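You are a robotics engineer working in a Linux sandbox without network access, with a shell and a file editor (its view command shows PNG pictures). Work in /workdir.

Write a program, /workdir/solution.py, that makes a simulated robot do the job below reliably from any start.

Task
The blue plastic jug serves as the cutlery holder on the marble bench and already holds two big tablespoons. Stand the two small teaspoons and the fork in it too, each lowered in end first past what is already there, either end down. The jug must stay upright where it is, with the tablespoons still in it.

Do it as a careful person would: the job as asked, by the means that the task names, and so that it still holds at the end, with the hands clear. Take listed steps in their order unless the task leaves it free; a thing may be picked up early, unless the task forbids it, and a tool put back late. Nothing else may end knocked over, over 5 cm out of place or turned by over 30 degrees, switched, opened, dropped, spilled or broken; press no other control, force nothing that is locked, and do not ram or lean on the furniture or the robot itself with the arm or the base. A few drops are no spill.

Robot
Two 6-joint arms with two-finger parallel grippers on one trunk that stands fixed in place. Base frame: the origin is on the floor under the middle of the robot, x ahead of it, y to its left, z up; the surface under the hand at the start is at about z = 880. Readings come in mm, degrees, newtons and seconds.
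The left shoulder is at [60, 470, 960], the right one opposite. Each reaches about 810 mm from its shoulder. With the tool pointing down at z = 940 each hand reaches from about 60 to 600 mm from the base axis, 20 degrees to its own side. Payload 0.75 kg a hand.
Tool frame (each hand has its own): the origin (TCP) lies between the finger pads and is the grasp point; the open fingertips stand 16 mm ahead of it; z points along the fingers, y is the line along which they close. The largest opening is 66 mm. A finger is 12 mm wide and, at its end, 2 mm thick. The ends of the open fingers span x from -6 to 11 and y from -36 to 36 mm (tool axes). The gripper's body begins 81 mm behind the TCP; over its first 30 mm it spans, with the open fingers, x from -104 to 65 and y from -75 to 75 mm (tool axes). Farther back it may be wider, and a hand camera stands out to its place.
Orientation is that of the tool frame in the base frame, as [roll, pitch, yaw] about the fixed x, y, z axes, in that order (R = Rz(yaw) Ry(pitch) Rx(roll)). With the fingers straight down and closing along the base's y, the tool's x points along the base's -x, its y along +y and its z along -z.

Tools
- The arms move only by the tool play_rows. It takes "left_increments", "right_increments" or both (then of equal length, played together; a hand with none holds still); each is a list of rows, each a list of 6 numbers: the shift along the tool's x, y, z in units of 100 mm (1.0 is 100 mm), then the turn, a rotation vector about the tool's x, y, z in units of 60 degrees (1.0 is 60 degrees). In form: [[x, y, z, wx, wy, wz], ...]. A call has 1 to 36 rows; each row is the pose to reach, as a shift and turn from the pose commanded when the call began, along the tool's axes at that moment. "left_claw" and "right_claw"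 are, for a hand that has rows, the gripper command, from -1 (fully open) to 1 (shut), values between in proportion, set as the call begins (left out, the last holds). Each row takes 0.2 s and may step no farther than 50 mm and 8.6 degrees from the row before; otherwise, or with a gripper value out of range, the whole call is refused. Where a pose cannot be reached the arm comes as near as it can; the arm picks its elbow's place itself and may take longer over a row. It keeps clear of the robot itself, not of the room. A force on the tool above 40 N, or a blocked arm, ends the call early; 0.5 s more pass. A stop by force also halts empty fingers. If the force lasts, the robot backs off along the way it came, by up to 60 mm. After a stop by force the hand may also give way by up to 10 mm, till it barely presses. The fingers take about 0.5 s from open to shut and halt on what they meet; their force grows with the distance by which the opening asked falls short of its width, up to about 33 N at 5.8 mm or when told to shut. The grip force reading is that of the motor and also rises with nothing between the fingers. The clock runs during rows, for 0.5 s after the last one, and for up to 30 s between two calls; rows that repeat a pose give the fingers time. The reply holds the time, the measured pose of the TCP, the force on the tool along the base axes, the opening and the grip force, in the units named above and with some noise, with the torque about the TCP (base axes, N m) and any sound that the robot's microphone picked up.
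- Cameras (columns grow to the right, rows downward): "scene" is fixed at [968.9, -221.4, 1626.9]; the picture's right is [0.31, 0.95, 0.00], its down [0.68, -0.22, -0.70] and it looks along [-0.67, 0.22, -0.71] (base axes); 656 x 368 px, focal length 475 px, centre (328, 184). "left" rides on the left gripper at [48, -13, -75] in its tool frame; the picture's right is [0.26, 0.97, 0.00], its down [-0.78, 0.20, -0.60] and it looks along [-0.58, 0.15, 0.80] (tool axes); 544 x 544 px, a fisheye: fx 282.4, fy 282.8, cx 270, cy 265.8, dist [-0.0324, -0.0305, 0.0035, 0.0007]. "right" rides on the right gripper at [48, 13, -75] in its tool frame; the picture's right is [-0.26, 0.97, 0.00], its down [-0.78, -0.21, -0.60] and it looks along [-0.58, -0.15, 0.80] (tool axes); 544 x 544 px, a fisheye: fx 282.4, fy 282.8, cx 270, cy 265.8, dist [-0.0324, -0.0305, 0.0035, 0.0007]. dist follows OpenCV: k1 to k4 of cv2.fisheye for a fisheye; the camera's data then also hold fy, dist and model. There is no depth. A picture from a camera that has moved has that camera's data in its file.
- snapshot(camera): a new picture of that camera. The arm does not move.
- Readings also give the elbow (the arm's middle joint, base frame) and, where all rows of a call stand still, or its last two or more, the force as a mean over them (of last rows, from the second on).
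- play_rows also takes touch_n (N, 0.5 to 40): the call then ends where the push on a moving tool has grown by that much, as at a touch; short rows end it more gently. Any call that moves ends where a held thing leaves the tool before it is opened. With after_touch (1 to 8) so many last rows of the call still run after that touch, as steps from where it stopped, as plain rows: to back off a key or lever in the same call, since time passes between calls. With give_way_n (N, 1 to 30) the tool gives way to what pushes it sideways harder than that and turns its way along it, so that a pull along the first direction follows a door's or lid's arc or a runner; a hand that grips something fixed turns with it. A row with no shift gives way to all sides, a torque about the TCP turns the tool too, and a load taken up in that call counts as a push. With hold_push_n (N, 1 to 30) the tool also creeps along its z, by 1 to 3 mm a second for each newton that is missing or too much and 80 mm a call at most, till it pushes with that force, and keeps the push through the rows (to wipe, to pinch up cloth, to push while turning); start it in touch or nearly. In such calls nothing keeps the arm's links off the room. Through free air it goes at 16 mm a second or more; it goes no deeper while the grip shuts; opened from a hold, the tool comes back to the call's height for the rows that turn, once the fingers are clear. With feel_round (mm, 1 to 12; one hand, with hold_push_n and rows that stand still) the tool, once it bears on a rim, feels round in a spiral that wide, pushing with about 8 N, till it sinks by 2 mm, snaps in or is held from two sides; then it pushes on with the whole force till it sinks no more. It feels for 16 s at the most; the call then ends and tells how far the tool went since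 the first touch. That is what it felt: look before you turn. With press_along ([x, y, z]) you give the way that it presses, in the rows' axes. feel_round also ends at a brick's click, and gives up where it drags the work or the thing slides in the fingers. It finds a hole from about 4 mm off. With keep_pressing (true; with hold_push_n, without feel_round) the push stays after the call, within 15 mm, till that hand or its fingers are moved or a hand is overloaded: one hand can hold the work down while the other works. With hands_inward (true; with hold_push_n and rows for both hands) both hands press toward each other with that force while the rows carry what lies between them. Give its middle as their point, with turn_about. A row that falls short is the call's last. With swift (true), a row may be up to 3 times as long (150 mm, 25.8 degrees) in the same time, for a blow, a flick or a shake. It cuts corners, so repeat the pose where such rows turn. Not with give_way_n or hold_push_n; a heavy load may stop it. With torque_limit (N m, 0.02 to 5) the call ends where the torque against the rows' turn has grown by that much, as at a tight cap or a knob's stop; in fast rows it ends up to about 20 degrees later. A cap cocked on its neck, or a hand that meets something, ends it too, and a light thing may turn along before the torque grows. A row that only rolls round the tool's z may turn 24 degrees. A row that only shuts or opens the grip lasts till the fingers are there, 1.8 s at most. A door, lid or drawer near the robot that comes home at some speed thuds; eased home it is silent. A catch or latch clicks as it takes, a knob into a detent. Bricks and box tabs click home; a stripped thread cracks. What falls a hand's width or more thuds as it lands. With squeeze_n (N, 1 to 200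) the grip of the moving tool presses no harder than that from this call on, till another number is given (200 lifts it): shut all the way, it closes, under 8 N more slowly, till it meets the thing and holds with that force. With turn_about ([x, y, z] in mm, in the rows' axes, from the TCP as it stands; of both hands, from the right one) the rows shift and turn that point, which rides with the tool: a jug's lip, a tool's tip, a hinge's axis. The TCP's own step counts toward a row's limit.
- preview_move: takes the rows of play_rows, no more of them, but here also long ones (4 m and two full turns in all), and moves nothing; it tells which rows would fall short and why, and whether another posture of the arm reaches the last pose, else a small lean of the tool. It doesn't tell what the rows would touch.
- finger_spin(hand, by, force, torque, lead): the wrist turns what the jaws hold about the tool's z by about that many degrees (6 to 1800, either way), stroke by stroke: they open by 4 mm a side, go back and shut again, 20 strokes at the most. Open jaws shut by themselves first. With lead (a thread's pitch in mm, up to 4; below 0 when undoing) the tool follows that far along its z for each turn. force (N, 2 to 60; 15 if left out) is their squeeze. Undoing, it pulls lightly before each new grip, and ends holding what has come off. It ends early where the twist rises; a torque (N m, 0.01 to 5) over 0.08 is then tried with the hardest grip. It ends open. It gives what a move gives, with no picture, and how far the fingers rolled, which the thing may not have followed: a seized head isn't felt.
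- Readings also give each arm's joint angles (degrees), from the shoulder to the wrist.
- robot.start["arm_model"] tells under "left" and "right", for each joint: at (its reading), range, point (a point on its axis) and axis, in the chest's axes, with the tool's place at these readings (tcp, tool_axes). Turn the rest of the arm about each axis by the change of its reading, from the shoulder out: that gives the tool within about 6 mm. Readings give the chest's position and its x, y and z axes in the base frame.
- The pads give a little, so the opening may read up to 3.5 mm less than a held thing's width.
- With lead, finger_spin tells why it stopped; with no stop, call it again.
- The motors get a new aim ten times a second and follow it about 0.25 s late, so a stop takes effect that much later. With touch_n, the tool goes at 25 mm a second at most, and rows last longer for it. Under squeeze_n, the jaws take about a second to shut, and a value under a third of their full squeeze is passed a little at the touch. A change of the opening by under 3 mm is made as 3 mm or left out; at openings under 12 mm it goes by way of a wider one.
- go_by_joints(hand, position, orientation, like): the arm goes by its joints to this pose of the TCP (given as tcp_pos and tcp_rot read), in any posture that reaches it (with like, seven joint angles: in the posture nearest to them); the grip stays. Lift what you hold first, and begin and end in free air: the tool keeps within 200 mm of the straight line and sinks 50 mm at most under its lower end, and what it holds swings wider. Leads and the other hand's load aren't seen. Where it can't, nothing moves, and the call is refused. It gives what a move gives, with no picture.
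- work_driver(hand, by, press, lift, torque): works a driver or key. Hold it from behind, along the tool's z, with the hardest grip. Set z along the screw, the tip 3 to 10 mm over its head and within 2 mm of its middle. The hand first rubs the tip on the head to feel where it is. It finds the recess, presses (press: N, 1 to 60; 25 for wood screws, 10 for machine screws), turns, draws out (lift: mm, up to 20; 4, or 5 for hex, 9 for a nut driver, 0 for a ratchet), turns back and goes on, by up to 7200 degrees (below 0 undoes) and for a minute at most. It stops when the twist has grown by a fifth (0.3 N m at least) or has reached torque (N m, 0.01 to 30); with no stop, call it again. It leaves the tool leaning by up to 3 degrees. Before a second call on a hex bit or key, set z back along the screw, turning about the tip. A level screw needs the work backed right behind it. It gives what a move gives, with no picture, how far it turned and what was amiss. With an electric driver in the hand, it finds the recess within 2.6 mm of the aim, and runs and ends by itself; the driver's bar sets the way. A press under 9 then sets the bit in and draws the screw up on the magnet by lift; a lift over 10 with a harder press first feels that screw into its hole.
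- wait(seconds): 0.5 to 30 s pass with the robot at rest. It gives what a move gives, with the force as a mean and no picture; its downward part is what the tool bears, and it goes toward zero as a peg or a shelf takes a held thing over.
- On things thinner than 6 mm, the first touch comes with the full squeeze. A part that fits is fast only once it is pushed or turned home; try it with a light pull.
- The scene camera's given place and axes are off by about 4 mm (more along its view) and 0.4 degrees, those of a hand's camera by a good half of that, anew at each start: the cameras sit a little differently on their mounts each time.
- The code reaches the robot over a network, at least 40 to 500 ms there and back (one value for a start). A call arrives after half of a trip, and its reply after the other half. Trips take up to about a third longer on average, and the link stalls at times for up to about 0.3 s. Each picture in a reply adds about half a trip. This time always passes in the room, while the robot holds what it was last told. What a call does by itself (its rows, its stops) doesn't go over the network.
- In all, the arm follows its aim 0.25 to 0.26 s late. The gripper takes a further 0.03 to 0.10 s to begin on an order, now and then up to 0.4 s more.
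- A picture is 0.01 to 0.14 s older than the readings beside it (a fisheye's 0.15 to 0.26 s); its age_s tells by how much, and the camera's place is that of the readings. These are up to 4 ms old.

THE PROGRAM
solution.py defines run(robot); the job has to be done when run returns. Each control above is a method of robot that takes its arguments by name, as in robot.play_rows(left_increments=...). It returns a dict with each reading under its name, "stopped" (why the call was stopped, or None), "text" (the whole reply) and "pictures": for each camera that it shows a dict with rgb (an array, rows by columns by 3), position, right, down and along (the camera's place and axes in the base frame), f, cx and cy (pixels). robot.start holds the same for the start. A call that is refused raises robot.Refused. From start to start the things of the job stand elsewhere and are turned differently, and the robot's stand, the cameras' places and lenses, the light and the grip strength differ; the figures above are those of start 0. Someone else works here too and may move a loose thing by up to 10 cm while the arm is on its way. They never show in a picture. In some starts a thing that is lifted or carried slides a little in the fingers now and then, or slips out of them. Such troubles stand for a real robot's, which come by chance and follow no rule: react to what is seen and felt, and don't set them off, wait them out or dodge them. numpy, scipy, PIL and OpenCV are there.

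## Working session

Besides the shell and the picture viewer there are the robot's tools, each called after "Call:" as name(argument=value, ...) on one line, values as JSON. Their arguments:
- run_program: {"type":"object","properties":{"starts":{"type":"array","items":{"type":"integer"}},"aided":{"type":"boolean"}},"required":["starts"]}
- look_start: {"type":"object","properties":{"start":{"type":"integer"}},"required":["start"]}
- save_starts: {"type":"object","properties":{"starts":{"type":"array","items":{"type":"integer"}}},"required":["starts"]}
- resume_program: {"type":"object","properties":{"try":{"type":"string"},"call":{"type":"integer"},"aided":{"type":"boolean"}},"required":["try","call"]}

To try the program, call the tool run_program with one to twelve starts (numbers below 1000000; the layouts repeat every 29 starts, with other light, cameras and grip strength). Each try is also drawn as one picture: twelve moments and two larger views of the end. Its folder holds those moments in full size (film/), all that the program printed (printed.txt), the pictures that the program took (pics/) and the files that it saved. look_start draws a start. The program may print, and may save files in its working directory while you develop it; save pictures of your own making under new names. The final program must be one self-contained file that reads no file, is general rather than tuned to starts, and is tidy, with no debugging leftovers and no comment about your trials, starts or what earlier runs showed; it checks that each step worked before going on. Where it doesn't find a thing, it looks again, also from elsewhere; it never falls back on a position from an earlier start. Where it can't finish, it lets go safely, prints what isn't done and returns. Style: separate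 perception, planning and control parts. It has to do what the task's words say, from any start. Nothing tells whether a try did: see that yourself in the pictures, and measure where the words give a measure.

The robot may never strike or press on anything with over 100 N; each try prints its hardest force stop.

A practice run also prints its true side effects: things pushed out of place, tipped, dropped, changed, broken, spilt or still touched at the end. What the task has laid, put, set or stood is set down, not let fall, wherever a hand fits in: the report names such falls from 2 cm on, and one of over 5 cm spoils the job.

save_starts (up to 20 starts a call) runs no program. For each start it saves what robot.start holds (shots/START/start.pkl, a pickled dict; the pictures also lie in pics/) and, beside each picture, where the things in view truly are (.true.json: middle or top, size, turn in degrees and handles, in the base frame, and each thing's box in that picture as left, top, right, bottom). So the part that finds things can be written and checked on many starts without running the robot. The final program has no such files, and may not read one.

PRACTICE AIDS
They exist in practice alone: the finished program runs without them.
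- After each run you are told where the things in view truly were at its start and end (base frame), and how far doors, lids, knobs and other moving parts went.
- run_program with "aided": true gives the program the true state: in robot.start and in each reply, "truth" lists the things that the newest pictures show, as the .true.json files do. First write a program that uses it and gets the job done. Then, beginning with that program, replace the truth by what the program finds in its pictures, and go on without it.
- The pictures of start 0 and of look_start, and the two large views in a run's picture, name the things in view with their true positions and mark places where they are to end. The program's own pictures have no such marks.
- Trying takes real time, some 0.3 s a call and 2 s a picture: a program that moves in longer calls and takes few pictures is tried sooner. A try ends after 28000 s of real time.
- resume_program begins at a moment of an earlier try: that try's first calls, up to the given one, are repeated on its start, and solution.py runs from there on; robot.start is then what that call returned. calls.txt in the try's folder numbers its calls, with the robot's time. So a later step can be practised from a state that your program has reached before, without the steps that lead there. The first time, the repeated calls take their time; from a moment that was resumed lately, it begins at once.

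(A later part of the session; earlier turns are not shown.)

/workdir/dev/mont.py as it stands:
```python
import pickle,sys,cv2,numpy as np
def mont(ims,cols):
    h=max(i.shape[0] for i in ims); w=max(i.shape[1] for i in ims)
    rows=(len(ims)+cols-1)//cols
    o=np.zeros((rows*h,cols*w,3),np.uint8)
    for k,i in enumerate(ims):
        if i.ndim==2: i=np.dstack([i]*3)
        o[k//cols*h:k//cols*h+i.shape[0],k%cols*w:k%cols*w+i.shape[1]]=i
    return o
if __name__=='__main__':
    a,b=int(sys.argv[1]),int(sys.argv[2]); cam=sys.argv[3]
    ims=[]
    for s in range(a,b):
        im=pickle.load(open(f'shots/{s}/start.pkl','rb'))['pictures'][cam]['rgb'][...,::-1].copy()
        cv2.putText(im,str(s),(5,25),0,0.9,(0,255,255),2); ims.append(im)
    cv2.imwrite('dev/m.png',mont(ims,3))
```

View /workdir/dev/m1.png

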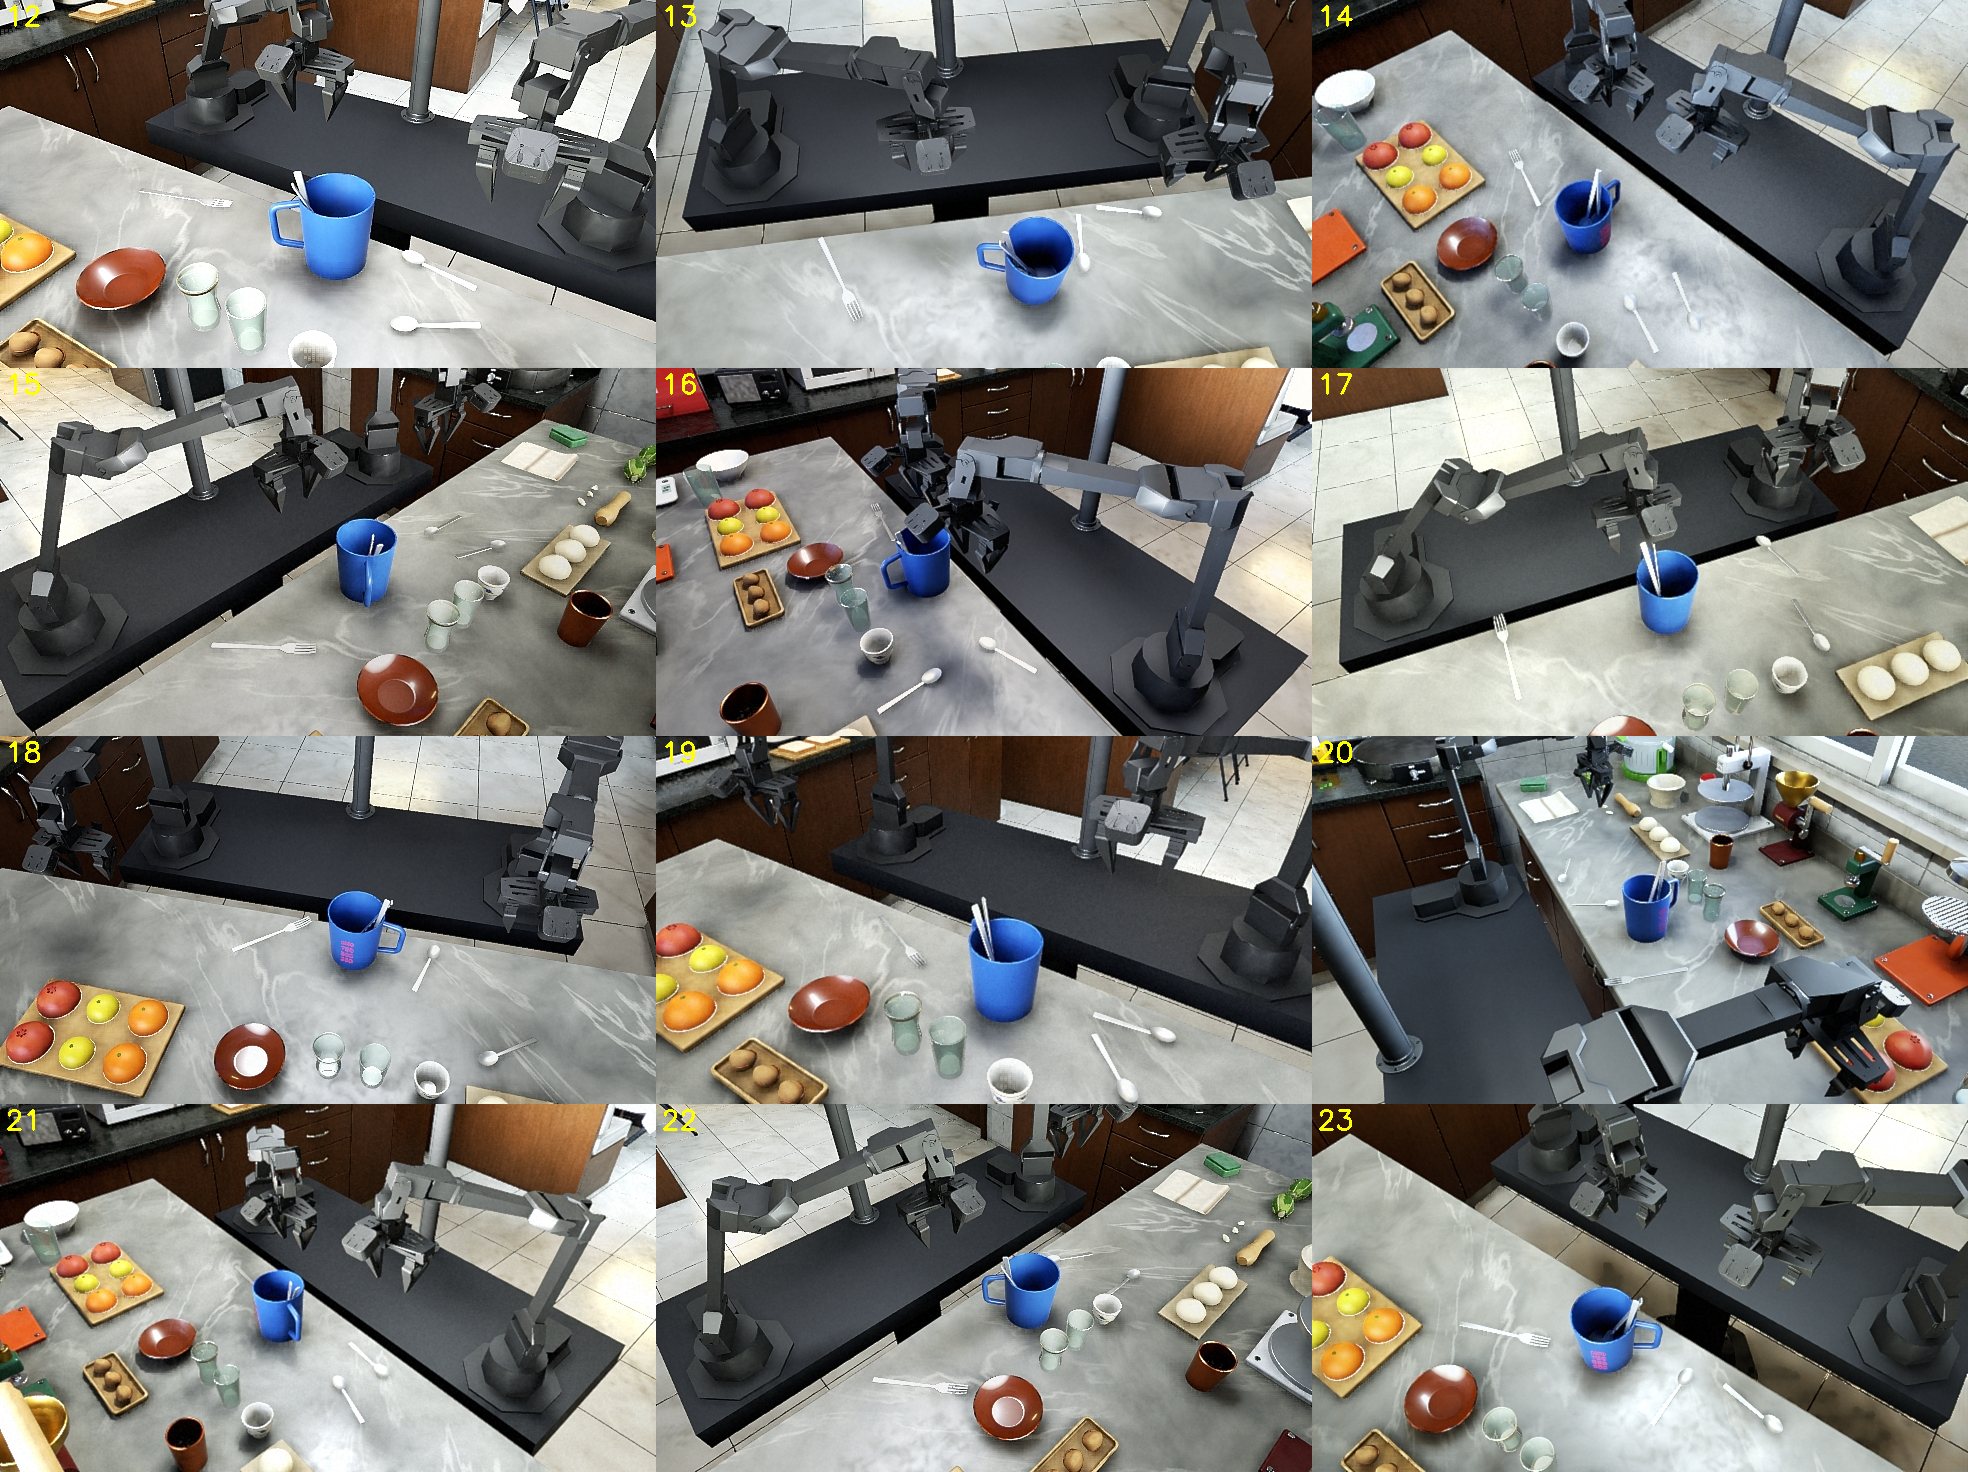

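View /workdir/dev/m.png

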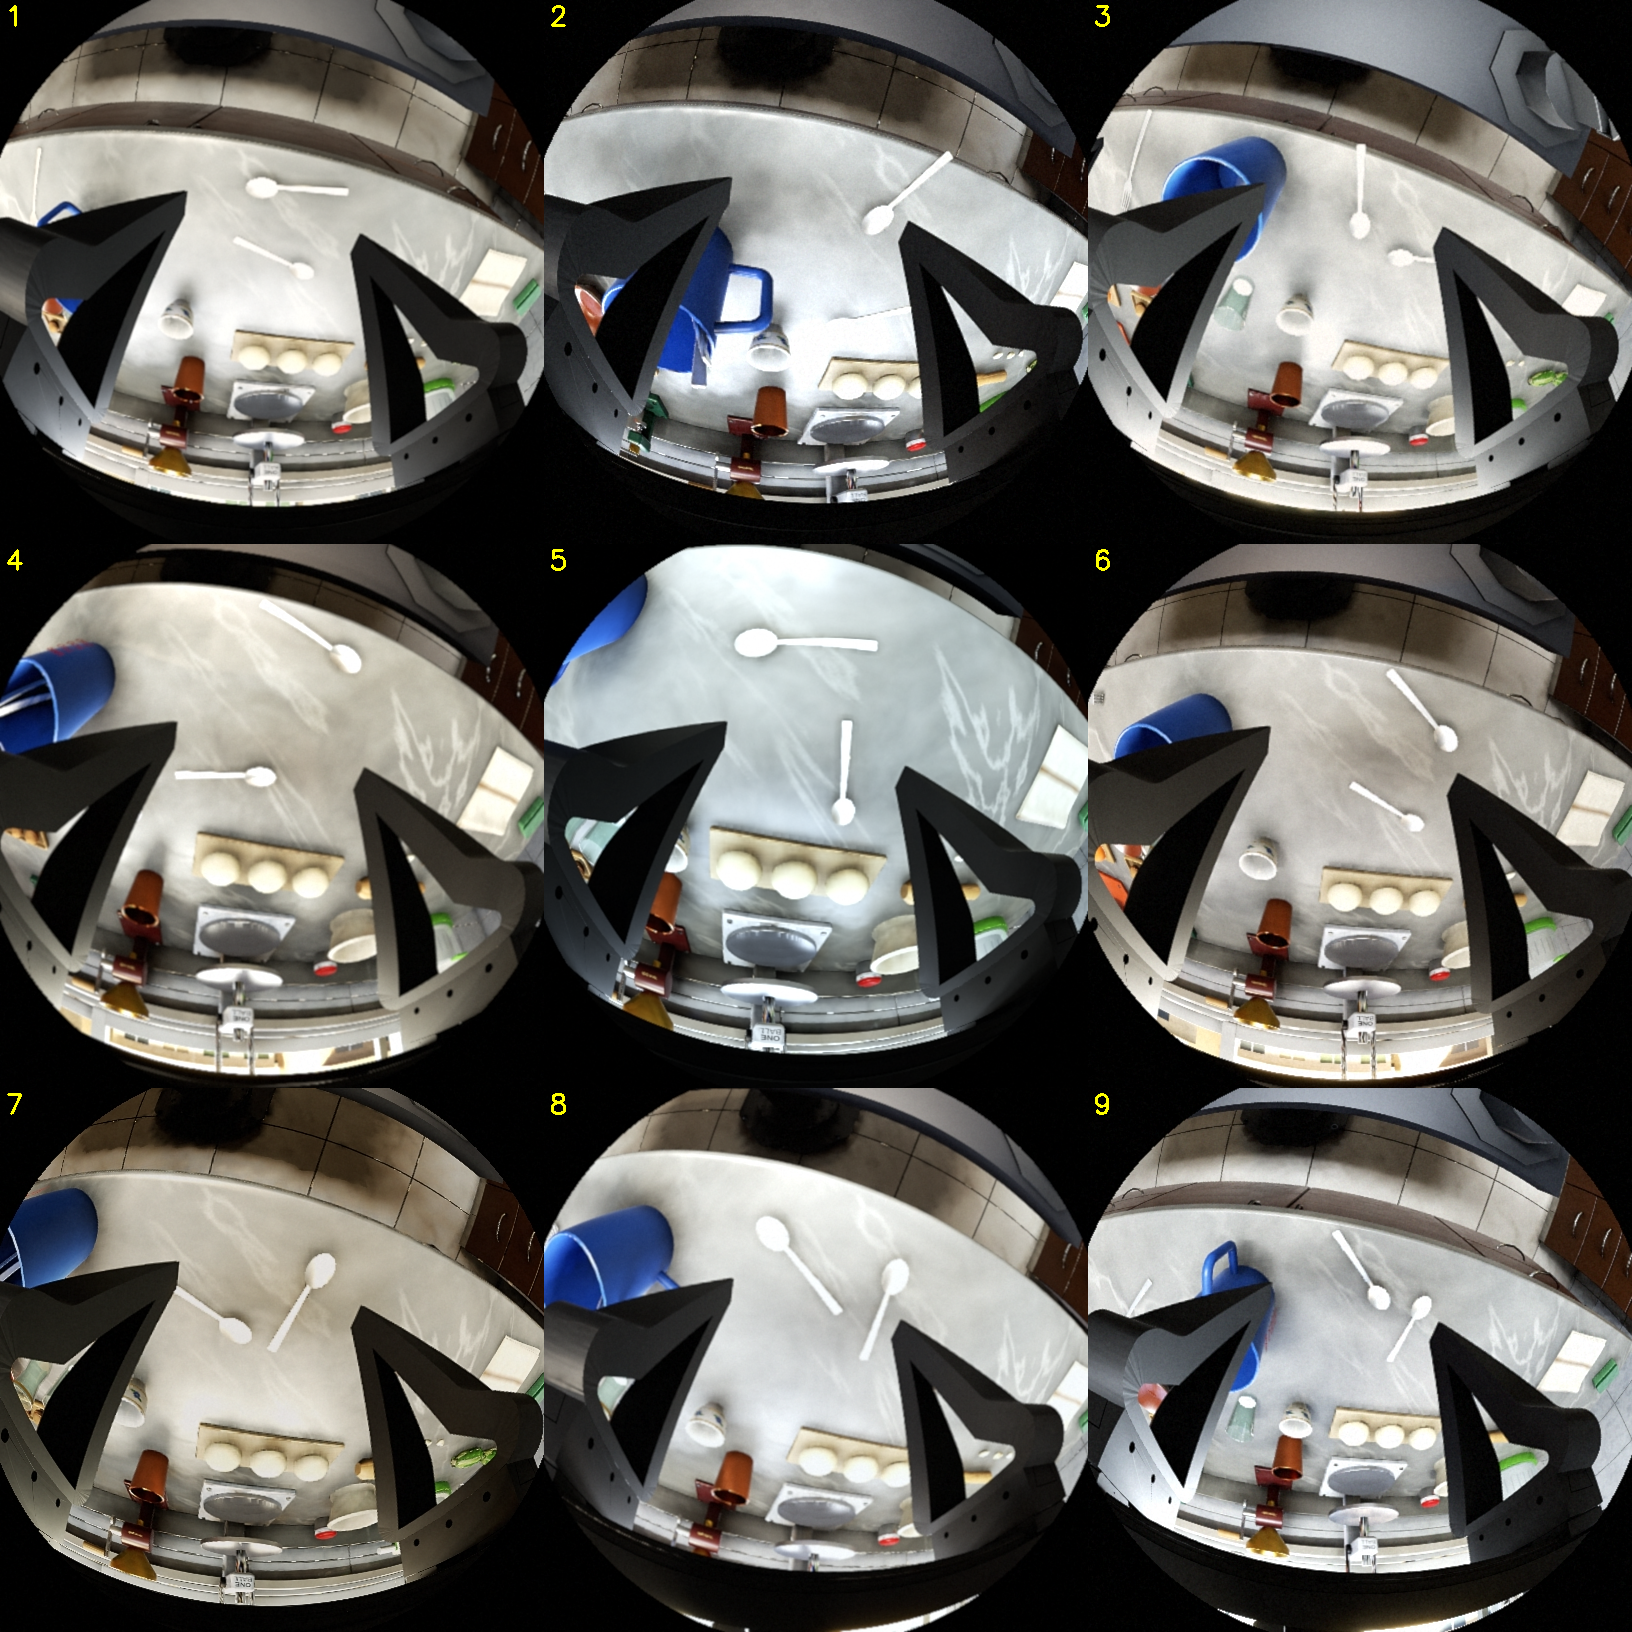

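```bash
cd /workdir; cat > dev/base.py <<'E'
import numpy as np, cv2, pickle, time
from scipy.spatial.transform import Rotation as Rot
UP=np.array([0,0,1.])
def rz(a): return Rot.from_euler('z',a,degrees=True).as_matrix()
def ry(a): return Rot.from_euler('y',a,degrees=True).as_matrix()
def rx(a): return Rot.from_euler('x',a,degrees=True).as_matrix()
def pose(r,h): return np.array(r[h+'_tcp_pos'],float),Rot.from_euler('xyz',r[h+'_tcp_rot'],degrees=True).as_matrix()
def tilted(head,tilt):
    """tool leaning by tilt, fingers pointing along heading (deg), +x side down"""
    return rz(head)@ry(180-tilt)
class Arm:
    def __init__(s,robot,h):
        s.robot=robot;s.h=h;s.last=robot.start
        s.p,s.R=pose(robot.start,h)
    def meas(s): return pose(s.last,s.h)
    def go(s,p,R,claw=None,step=25,turn=7,hold=1,**kw):
        p=np.array(p,float)
        while True:
            d=s.R.T@(p-s.p); w=Rot.from_matrix(s.R.T@R).as_rotvec(degrees=True)
            n=max(1,int(np.ceil(max(np.linalg.norm(d)/step,np.linalg.norm(w)/turn))))
            m=min(n,36-hold)
            rows=[list(np.r_[d/100,w/60]*k/n) for k in range(1,m+1)]
            if m==n: rows+=[rows[-1]]*hold
            a={s.h+'_increments':[[float(x) for x in r] for r in rows]}
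            if claw is not None: a[s.h+'_claw']=claw
            t=time.time()
            s.last=s.robot.play_rows(**a,**kw)
            s.p=s.p+s.R@d*m/n; s.R=s.R@Rot.from_rotvec(w*m/n,degrees=True).as_matrix()
            if s.last['stopped'] or m==n: break
        s.report()
        return s.last
    def report(s):
        r=s.last;p,R=s.meas()
        print(s.h,'t',r['time_s'],'cmd',s.p.round(1),'err',(p-s.p).round(1),'rerr',Rot.from_matrix(R@s.R.T).as_rotvec(degrees=True).round(1),'F',r[s.h+'_ft_force'],'w',r[s.h+'_gripper_width'],r[s.h+'_gripper_force'],'q',r[s.h+'_joint angles'],list(r.get('pictures',{})),r['stopped'])
E
cat dev/base.py > solution.py; cat >> solution.py <<'E'
def run(robot):
    L=Arm(robot,'left');R=Arm(robot,'right')
    log=[]
    r=L.go([330,130,1180],tilted(0,0)); print(r['text']); print(r.keys())
    # right camera looks along +y
    Rr=tilted(90,55)
    R.go([330,-90,1200],Rr)
    for yaw in (0,-45,-90):
        L.go([330,130,1150],tilted(yaw,0),claw=-1)
        r=robot.snapshot(camera='right'); log.append(r)
        print(r['text'])
    L.go([330,130,1150],tilted(-90,0),claw=1,hold=5)
    r=robot.snapshot(camera='right'); log.append(r)
    r=robot.snapshot(camera='left'); log.append(r)
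    L.go([330,130,1150],tilted(0,0),claw=0.2,hold=5)
    r=robot.snapshot(camera='right'); log.append(r)
    r=robot.snapshot(camera='left'); log.append(r)
    print(robot.preview_move(left_increments=[[0,0,1,0,0,0],[-9,0,0,0,0,0]]))
    pickle.dump(log,open('log.pkl','wb'))
    import os; print(os.getcwd(),os.listdir('.'),os.path.exists('/workdir/dev'))
E
```

```text
(no output)
```

Call:
run_program(starts=[0], aided=true)

```text
start 0: the program ran to its end; ended at 22 s after 15 calls; force stops 0; side effects: none; picture: runs/003_start0/film.png
truly, at the start (base frame, mm): teaspoon middle [385.0, 223.0, 883.0], turned -17.0 degrees; teaspoon middle [501.0, 239.0, 883.0], turned -164.0 degrees; fork middle [479.0, -293.0, 884.0], turned -13.0 degrees; measuring jug middle [530.0, 74.0, 945.0], turned -88.0 degrees; tablespoon middle [533.0, 58.0, 971.0], turned -98.0 degrees; tablespoon middle [542.0, 72.0, 964.0], turned -167.0 degrees; tea glass middle [680.0, 0.0, 924.0], turned 90.0 degrees; coffee cup middle [680.0, 180.0, 906.0], turned 90.0 degrees; arak glass middle [680.0, 80.0, 921.0], turned 90.0 degrees; dough ball middle [670.0, 325.0, 909.0], turned 90.0 degrees
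truly, at the end (base frame, mm): teaspoon middle [385.0, 223.0, 883.0], turned -17.0 degrees; jug top [529.0, 99.0, 884.0], turned -88.0 degrees; teaspoon middle [501.0, 239.0, 883.0], turned -164.0 degrees; fork middle [479.0, -293.0, 884.0], turned -13.0 degrees; measuring jug middle [530.0, 74.0, 945.0], turned -88.0 degrees; tablespoon middle [533.0, 58.0, 971.0], turned -98.0 degrees; tablespoon middle [542.0, 72.0, 964.0], turned -167.0 degrees; arak glass middle [680.0, 80.0, 921.0], turned 90.0 degrees; coffee cup middle [680.0, 180.0, 906.0], turned 90.0 degrees; tea glass middle [680.0, 0.0, 924.0], turned 90.0 degrees
[] None
taken
left t 9.6 cmd [ 330.  130. 1150.] err [  2.1  -0.2 -14. ] rerr [1.2 0.9 0.2] F [12.9, -16.6, 11.2] w 66.0 0.1 q [51.4, 21.5, 0.0, 45.3, 0.0, 114.7, 6.5] [] None
taken
left t 12.4 cmd [ 330.  130. 1150.] err [  1.9  -0.2 -13.6] rerr [1.1 0.9 0.3] F [9.4, -11.4, 5.4] w 66.0 0.1 q [51.4, 21.4, 0.0, 45.4, 0.0, 114.7, -38.4] [] None
taken
left t 15.2 cmd [ 330.  130. 1150.] err [  1.8  -0.3 -13.3] rerr [1.  0.9 0. ] F [13.6, -17.1, 11.8] w 0.0 25.9 q [51.4, 21.3, 0.0, 45.4, 0.0, 114.6, -38.6] [] None
left t 20.4 cmd [ 330.  130. 1150.] err [  0.8   0.  -12.7] rerr [ 1.   0.8 -0.2] F [9.7, -10.7, 5.5] w 26.1 0.1 q [51.5, 21.2, 0.0, 45.6, 0.0, 114.6, 51.2] [] None
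{'stopped': None, 'text': 'left hand would fall short: row 2 (row 2: the arm is stretched; short by 771.0 mm and 0.0 degrees; no clear posture reaches the last pose from here)', 'left hand would fall short': 'row 2 (row 2: the arm is stretched; short by 771.0 mm and 0.0 degrees; no clear posture reaches the last pose from here)', 'truth': [{'name': 'teaspoon', 'centre': [385.0, 223.0, 883.0], 'size': [27.0, 124.0, 7.0], 'yaw': -17.0, 'tilt': 0, 'foot_top_z': [880.0, 887.0]}, {'name': 'jug', 'top': [529.0, 99.0, 884.0], 'size': [71.0, 71.0], 'yaw': -88.0}, {'name': 'teaspoon', 'centre': [501.0, 239.0, 883.0], 'size': [27.0, 124.0, 7.0], 'yaw': -164.0, 'tilt': 0, 'foot_top_z': [880.0, 887.0]}, {'name': 'fork', 'centre': [479.0, -293.0, 884.0], 'size': [23.0, 192.0, 7.0], 'yaw': -13.0, 'tilt': 0, 'foot_top_z': [880.0, 887.0]}, {'name': 'measuring jug', 'centre': [530.0, 74.0, 945.0], 'size': [165.0, 116.0, 130.0], 'yaw': -88.0, 'tilt': 0, 'foot_top_z': [880.0, 1010.0], 'handles': [[532.0, 1.0, 955.0]]}, {'name': 'tablespoon', 'centre': [533.0, 58.0, 971.0], 'size': [39.0, 176.0, 7.0], 'yaw': -98.0, 'tilt': 95, 'foot_top_z': [880.0, 1061.0]}, {'name': 'tablespoon', 'centre': [542.0, 72.0, 964.0], 'size': [39.0, 176.0, 7.0], 'yaw': -167.0, 'tilt': 117, 'foot_top_z': [884.0, 1045.0]}, {'name': 'arak glass', 'centre': [680.0, 80.0, 921.0], 'size': [54.0, 54.0, 82.0], 'yaw': 90.0, 'tilt': 0, 'foot_top_z': [880.0, 962.0]}, {'name': 'coffee cup', 'centre': [680.0, 180.0, 906.0], 'size': [60.0, 60.0, 52.0], 'yaw': 90.0, 'tilt': 0, 'foot_top_z': [880.0, 932.0]}, {'name': 'tea glass', 'centre': [680.0, 0.0, 924.0], 'size': [56.0, 56.0, 89.0], 'yaw': 90.0, 'tilt': 0, 'foot_top_z': [880.0, 969.0]}], 'pictures': {}}
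/workdir/runs/003_start0 ['.link', 'solution.py', 'printed.txt', 'pics', 'log.pkl'] True
```

```bash
cd /workdir; head -c 2500 runs/003_start0/printed.txt; cat runs/003_start0/calls.txt | cut -c1-150; ls runs/003_start0 runs/003_start0/pics runs/003_start0/film; python3 - <<'E'
import pickle,sys,cv2
sys.path.insert(0,'dev')
from mont import mont
log=pickle.load(open('runs/003_start0/log.pkl','rb'))
ims=[list(r['pictures'].values())[0]['rgb'][...,::-1] for r in log]
import numpy as np
ims=[(255*(i/255.)**0.6).astype(np.uint8) for i in ims]
cv2.imwrite('dev/m.png',mont([ims[i] for i in (0,1,2,3,4,6)],3))
print(log[0].keys())
E
```

```text
left t 1.5 cmd [ 330.  130. 1180.] err [-1.1  5.3 -1.4] rerr [-0.1 -0.2  0.1] F [-14.2, 18.6, -17.8] w 66.0 0.1 q [51.2, 26.0, 0.0, 28.3, -0.1, 125.5, 51.2] [] None
time_s: 1.5
left_tcp_pos: [328.9, 135.3, 1178.6]
left_tcp_rot: [-179.9, 0.2, -179.9]
left_ft_force: [-14.2, 18.6, -17.8]
left_wrist_torque: [-0.2, -0.29, 0.05]
left_gripper_width: 66.0
left_gripper_force: 0.1
left_joint angles: [51.2, 26.0, 0.0, 28.3, -0.1, 125.5, 51.2]
left_elbow: [176.1, 326.0, 1203.0]
left hand out of reach, approached as far as the arm can: row 4 (row 4: joint 5 at its end (1 is at the shoulder); short by 5.0 mm and 0.0 degrees)
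right_tcp_pos: [286.6, -44.3, 1069.0]
right_tcp_rot: [-179.5, -0.4, -179.9]
right_ft_force: [4.2, 9.0, 6.9]
right_wrist_torque: [-0.38, 0.1, -0.01]
right_gripper_width: 66.0
right_gripper_force: 0.2
right_joint angles: [62.0, 27.9, 0.0, 48.3, 0.1, 104.5, 61.9]
right_elbow: [150.9, -300.1, 1196.9]
left joints allow a turn about the tool's z of: [220.0, -120.0]
chest position: [-0.1, 0.0, 959.9]
chest axes: [[1.0, 0.0, 0.0], [0.0, 1.0, 0.0], [0.0, 0.0, 1.0]]
dict_keys(['stopped', 'text', 'time_s', 'left_tcp_pos', 'left_tcp_rot', 'left_ft_force', 'left_wrist_torque', 'left_gripper_width', 'left_gripper_force', 'left_joint angles', 'left_elbow', 'left hand out of reach, approached as far as the arm can', 'right_tcp_pos', 'right_tcp_rot', 'right_ft_force', 'right_wrist_torque', 'right_gripper_width', 'right_gripper_force', 'right_joint angles', 'right_elbow', "left joints allow a turn about the tool's z of", 'chest position', 'chest axes', 'truth', 'pictures'])
right t 5.5 cmd [ 330.  -90. 1200.] err [ 0.9 -1.6 -4.4] rerr [-0.3  0.5 -0.1] F [-4.5, -2.9, -9.9] w 66.0 0.1 q [38.4, -1.7, 0.0, 82.2, 44.4, 66.2, -57.2] [] None
left t 6.8 cmd [ 330.  130. 1150.] err [  2.8   0.  -13.8] rerr [1.3 0.9 0.1] F [17.5, -21.6, 15.5] w 66.0 0.0 q [51.3, 21.7, 0.0, 44.9, 0.0, 115.0, 51.3] [] None
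taken
left t 9.6 cmd [ 330.  130. 1150.] err [  2.1  -0.2 -14. ] rerr [1.2 0.9 0.2] F [12.9, -16.6, 11.2] w 66.0 0.1 q [51.4, 21.5, 0.0, 45.3, 0.0, 114.7, 6.5] [] None
taken
left t 12.4 cmd [ 330.  130. 1150.] err [  1.9  -0.2 -13.6] rerr [1.1 0.9 0.3] F [9.4, -11.4, 5.4] w 66.0 0.1 q [51.4, 21.4, 0.0, 45.4, 0.0, 114.7, -38.4] [] None
taken
left t 15.2 cmd [ 330.  130. 1150.] err [  1.8  -0.3 -13.3] rerr [1.  0.9 0. ] F [13.6, -17.1, 11.8] w 0.0 25.9 q [51.4, 21.3, 0.0, 45.4, 0.0, 114.6, -38.6] [] None
left t 20.4 cmd [ 330.  130. 1150.] err [  0.8   0.  -12.7] rerr [ 1.   0.81 1.5 s play_rows
2 5.5 s play_rows
3 6.8 s play_rows
4 7.1 s snapshot
5 9.6 s play_rows
6 9.9 s snapshot
7 12.4 s play_rows
8 12.7 s snapshot
9 15.2 s play_rows
10 15.5 s snapshot
11 15.9 s snapshot
12 20.4 s play_rows
13 20.7 s snapshot
14 21.1 s snapshot
15 21.4 s preview_move
runs/003_start0:
calls.txt
film
film.png
log.pkl
pics
printed.txt
solution.py

runs/003_start0/film:
00_0s.png
01_0s.png
02_5s.png
03_5s.png
04_5s.png
05_12s.png
06_12s.png
07_20s.png
08_20s.png
09_20s.png
10_22s.png
11_22s.png

runs/003_start0/pics:
000_left.json
000_left.png
000_right.json
000_right.png
000_scene.json
000_scene.png
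005_right.json
005_right.png
007_right.json
007_right.png
010_right.json
010_right.png
012_right.json
012_right.png
013_left.json
013_left.png
016_right.json
016_right.png
017_left.json
017_left.png
dict_keys(['stopped', 'text', 'taken', 'truth', 'pictures'])
```

View /workdir/dev/m.png

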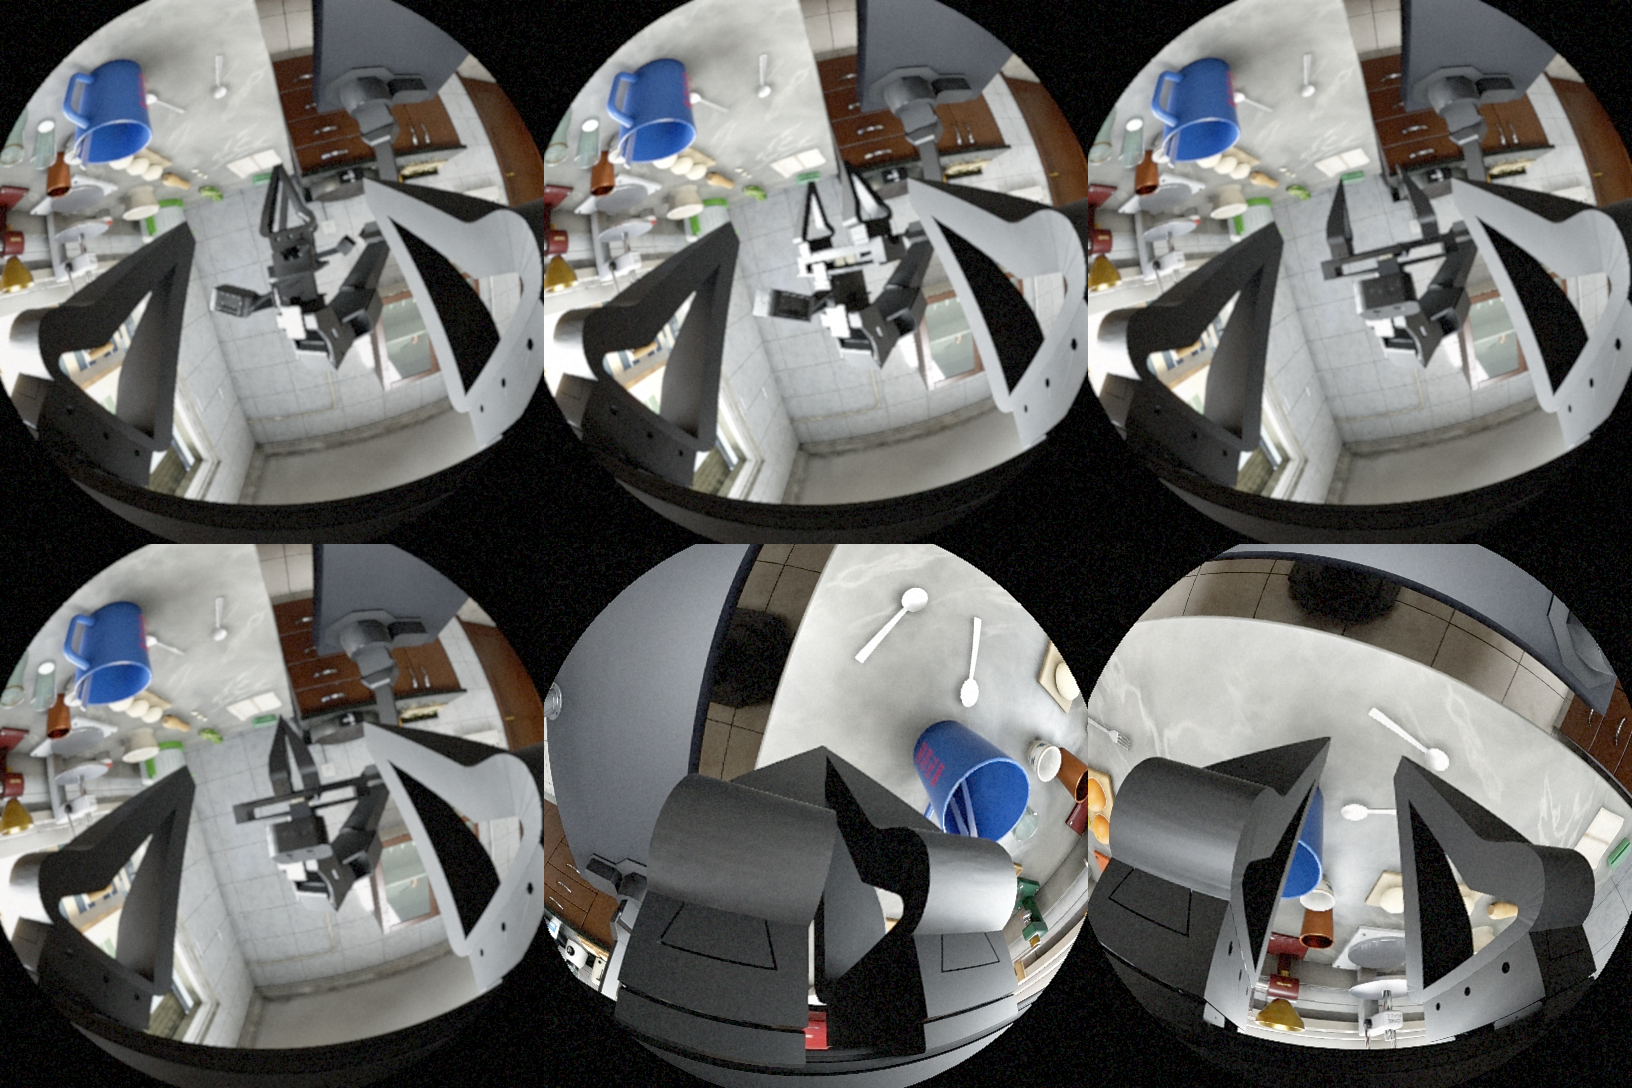

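```bash
cd /workdir; cat dev/base.py > solution.py; cat >> solution.py <<'E'
def run(robot):
    L=Arm(robot,'left');R=Arm(robot,'right')
    log=[]
    def snap(c):
        r=robot.snapshot(camera=c); log.append(dict(pic=r['pictures'][c],L=L.meas(),R=R.meas(),truth=r.get('truth')))
    # left hand horizontal pointing along -y; right camera looks from above
    R.go([330,-120,1150],tilted(30,30))
    L.go([330,220,1150],tilted(-60,40))
    L.go([330,100,1000],tilted(-80,90)@rz(90),claw=0.7)
    R.go([330,0,1130],tilted(90,30),hold=3)
    snap('right');snap('scene')
    R.go([330,40,1130],tilted(90,20),hold=3)
    snap('right')
    L.go([330,100,1000],tilted(-80,90)@rz(0),claw=0.7)
    snap('right');snap('scene')
    L.go([330,100,1000],tilted(-80,90)@rz(-90),claw=0.7)
    snap('right');snap('scene')
    pickle.dump(log,open('log.pkl','wb'))
E
python3 - <<'E'
import pickle,cv2,numpy as np
for s in (4,5,16,17,18,20):
    p=pickle.load(open(f'/workdir/shots/{s}/start.pkl','rb'))['pictures']
    print(s,[round(cv2.Laplacian(cv2.GaussianBlur(p[c]['rgb'][...,1].astype(np.float32),(0,0),.8),-1).std(),2) for c in ('left','right','scene')],p['left']['f'],p['right']['f'],p['scene']['f'])
E
```

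```text
4 [np.float32(6.43), np.float32(5.95), np.float32(14.46)] 282.4 282.4 478.0
5 [np.float32(7.41), np.float32(8.69), np.float32(10.32)] 282.4 282.4 505.5
16 [np.float32(6.86), np.float32(6.85), np.float32(11.38)] 282.4 282.4 399.0
17 [np.float32(10.09), np.float32(8.97), np.float32(10.13)] 282.4 282.4 477.1
18 [np.float32(4.31), np.float32(6.56), np.float32(11.33)] 282.4 282.4 486.8
20 [np.float32(5.79), np.float32(5.2), np.float32(12.53)] 282.4 282.4 457.1
```

Call:
run_program(starts=[1], aided=true)

```text
start 1: the program ran to its end; ended at 27 s after 14 calls; force stops 0; side effects: none; picture: runs/004_start1/film.png
truly, at the start (base frame, mm): teaspoon middle [385.0, 326.0, 883.0], turned -171.0 degrees; teaspoon middle [495.0, 314.0, 883.0], turned -18.0 degrees; fork middle [448.0, -110.0, 884.0], turned -108.0 degrees; pomegranate half middle [673.0, -515.0, 916.0], turned 90.0 degrees; lemon half middle [673.0, -420.0, 911.0], turned 90.0 degrees; measuring jug middle [484.0, 56.0, 945.0], turned -137.0 degrees; orange half middle [673.0, -325.0, 915.0], turned 90.0 degrees; tablespoon middle [474.0, 43.0, 971.0], turned -146.0 degrees; tablespoon middle [490.0, 45.0, 964.0], turned 145.0 degrees; fruit board middle [720.0, -420.0, 888.0], turned -90.0 degrees; pomegranate half middle [767.0, -515.0, 916.0], turned 90.0 degrees; lemon half middle [767.0, -420.0, 911.0], turned 90.0 degrees; coffee cup middle [631.0, 180.0, 906.0], turned 90.0 degrees; orange half middle [767.0, -325.0, 915.0], turned 90.0 degrees; arak glass middle [631.0, 80.0, 921.0], turned 90.0 degrees; clay dish middle [651.0, -138.0, 899.0], turned 90.0 degrees
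truly, at the end (base frame, mm): teaspoon middle [385.0, 326.0, 883.0], turned -171.0 degrees; teaspoon middle [495.0, 314.0, 883.0], turned -18.0 degrees; fork middle [448.0, -110.0, 884.0], turned -108.0 degrees; tablespoon middle [474.0, 43.0, 971.0], turned -146.0 degrees; measuring jug middle [484.0, 56.0, 945.0], turned -137.0 degrees; tablespoon middle [490.0, 45.0, 964.0], turned 145.0 degrees; coffee cup middle [631.0, 180.0, 906.0], turned 90.0 degrees; arak glass middle [631.0, 80.0, 921.0], turned 90.0 degrees; tea glass middle [631.0, 0.0, 924.0], turned 90.0 degrees; clay dish middle [651.0, -138.0, 899.0], turned 90.0 degrees
right t 4.2 cmd [ 330. -120. 1150.] err [-1.8 -3.8 -2.7] rerr [-0.8 -0.  -0.2] F [-6.3, -11.7, -7.5] w 65.9 0.0 q [58.7, -0.6, 0.0, 79.0, -14.9, 76.0, 29.1] [] None
left t 7.5 cmd [ 330.  220. 1150.] err [ 1.1 -2.1 -3.4] rerr [ 0.7  0.7 -0.1] F [9.8, -8.5, 8.4] w 65.9 0.0 q [34.4, -19.5, 0.0, 102.0, 18.1, 62.8, -29.0] [] None
left t 10.6 cmd [ 330.  100. 1000.] err [-0.7 50.5 70.5] rerr [ 3.  40.7 23. ] F [-1.2, -1.4, 9.2] w 10.1 0.0 q [40.2, -17.5, 0.0, 134.5, 113.1, 22.3, -173.6] [] None
right t 14.0 cmd [ 330.    0. 1130.] err [-2.  -0.8 -4.2] rerr [-0.9 -0.3  0. ] F [-14.4, -19.0, -13.6] w 65.9 0.0 q [54.4, 22.8, 0.0, 50.4, 16.3, 82.7, -34.4] [] None
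right t 16.7 cmd [ 330.   40. 1130.] err [ -0.2 -17.6  -3.8] rerr [ 3.3 -0.3 -0.2] F [-10.5, -17.4, -10.9] w 65.9 0.0 q [57.0, 39.3, 0.0, 19.7, 12.3, 100.8, -28.4] [] None
left t 21.0 cmd [ 330.  100. 1000.] err [ 0.2 52.4 67.4] rerr [ 3.8 39.8 23.2] F [-1.2, 1.3, 1.3] w 10.1 0.0 q [40.0, -17.4, 0.0, 134.8, 112.6, 22.3, -84.5] [] None
left t 25.9 cmd [ 330.  100. 1000.] err [-1.  51.5 66.6] rerr [ 4.  40.2 23. ] F [-1.9, 1.6, -2.4] w 10.1 0.1 q [40.1, -17.4, 0.0, 134.8, 112.0, 22.3, 6.3] [] None
```

```bash
cd /workdir; cat > dev/cam.py <<'E'
import numpy as np, cv2
def project(pic,P):
    P=np.asarray(P,float)
    M=np.array([pic['right'],pic['down'],pic['along']])
    c=(P-pic['position'])@M.T
    if 'dist' in pic:
        r=np.hypot(c[...,0],c[...,1])+1e-9; th=np.arctan2(r,c[...,2]); k=pic['dist']; t2=th*th
        d=th*(1+t2*(k[0]+t2*(k[1]+t2*(k[2]+t2*k[3]))))/r
        return np.stack([pic['cx']+pic['f']*d*c[...,0],pic['cy']+pic['fy']*d*c[...,1]],-1)
    return np.stack([pic['cx']+pic['f']*c[...,0]/c[...,2],pic['cy']+pic['f']*c[...,1]/c[...,2]],-1)
def plane(pic,o,a,b,ra,rb,res):
    A,B=np.meshgrid(np.arange(ra[0],ra[1],res),np.arange(rb[0],rb[1],res))
    uv=project(pic,np.array(o)+A[...,None]*np.array(a)+B[...,None]*np.array(b)).astype(np.float32)
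    return cv2.remap(pic['rgb'],uv[...,0],uv[...,1],cv2.INTER_CUBIC)
E
python3 - <<'E'
import pickle,sys,cv2,numpy as np
sys.path.insert(0,'dev')
from mont import mont
from cam import *
log=pickle.load(open('runs/004_start1/log.pkl','rb'))
ims=[(255*(r['pic']['rgb'][...,::-1]/255.)**0.6).astype(np.uint8) for r in log]
cv2.imwrite('dev/m.png',mont([ims[i] for i in (0,2,3,5,1,6)],3))
E
```

```text
(no output)
```

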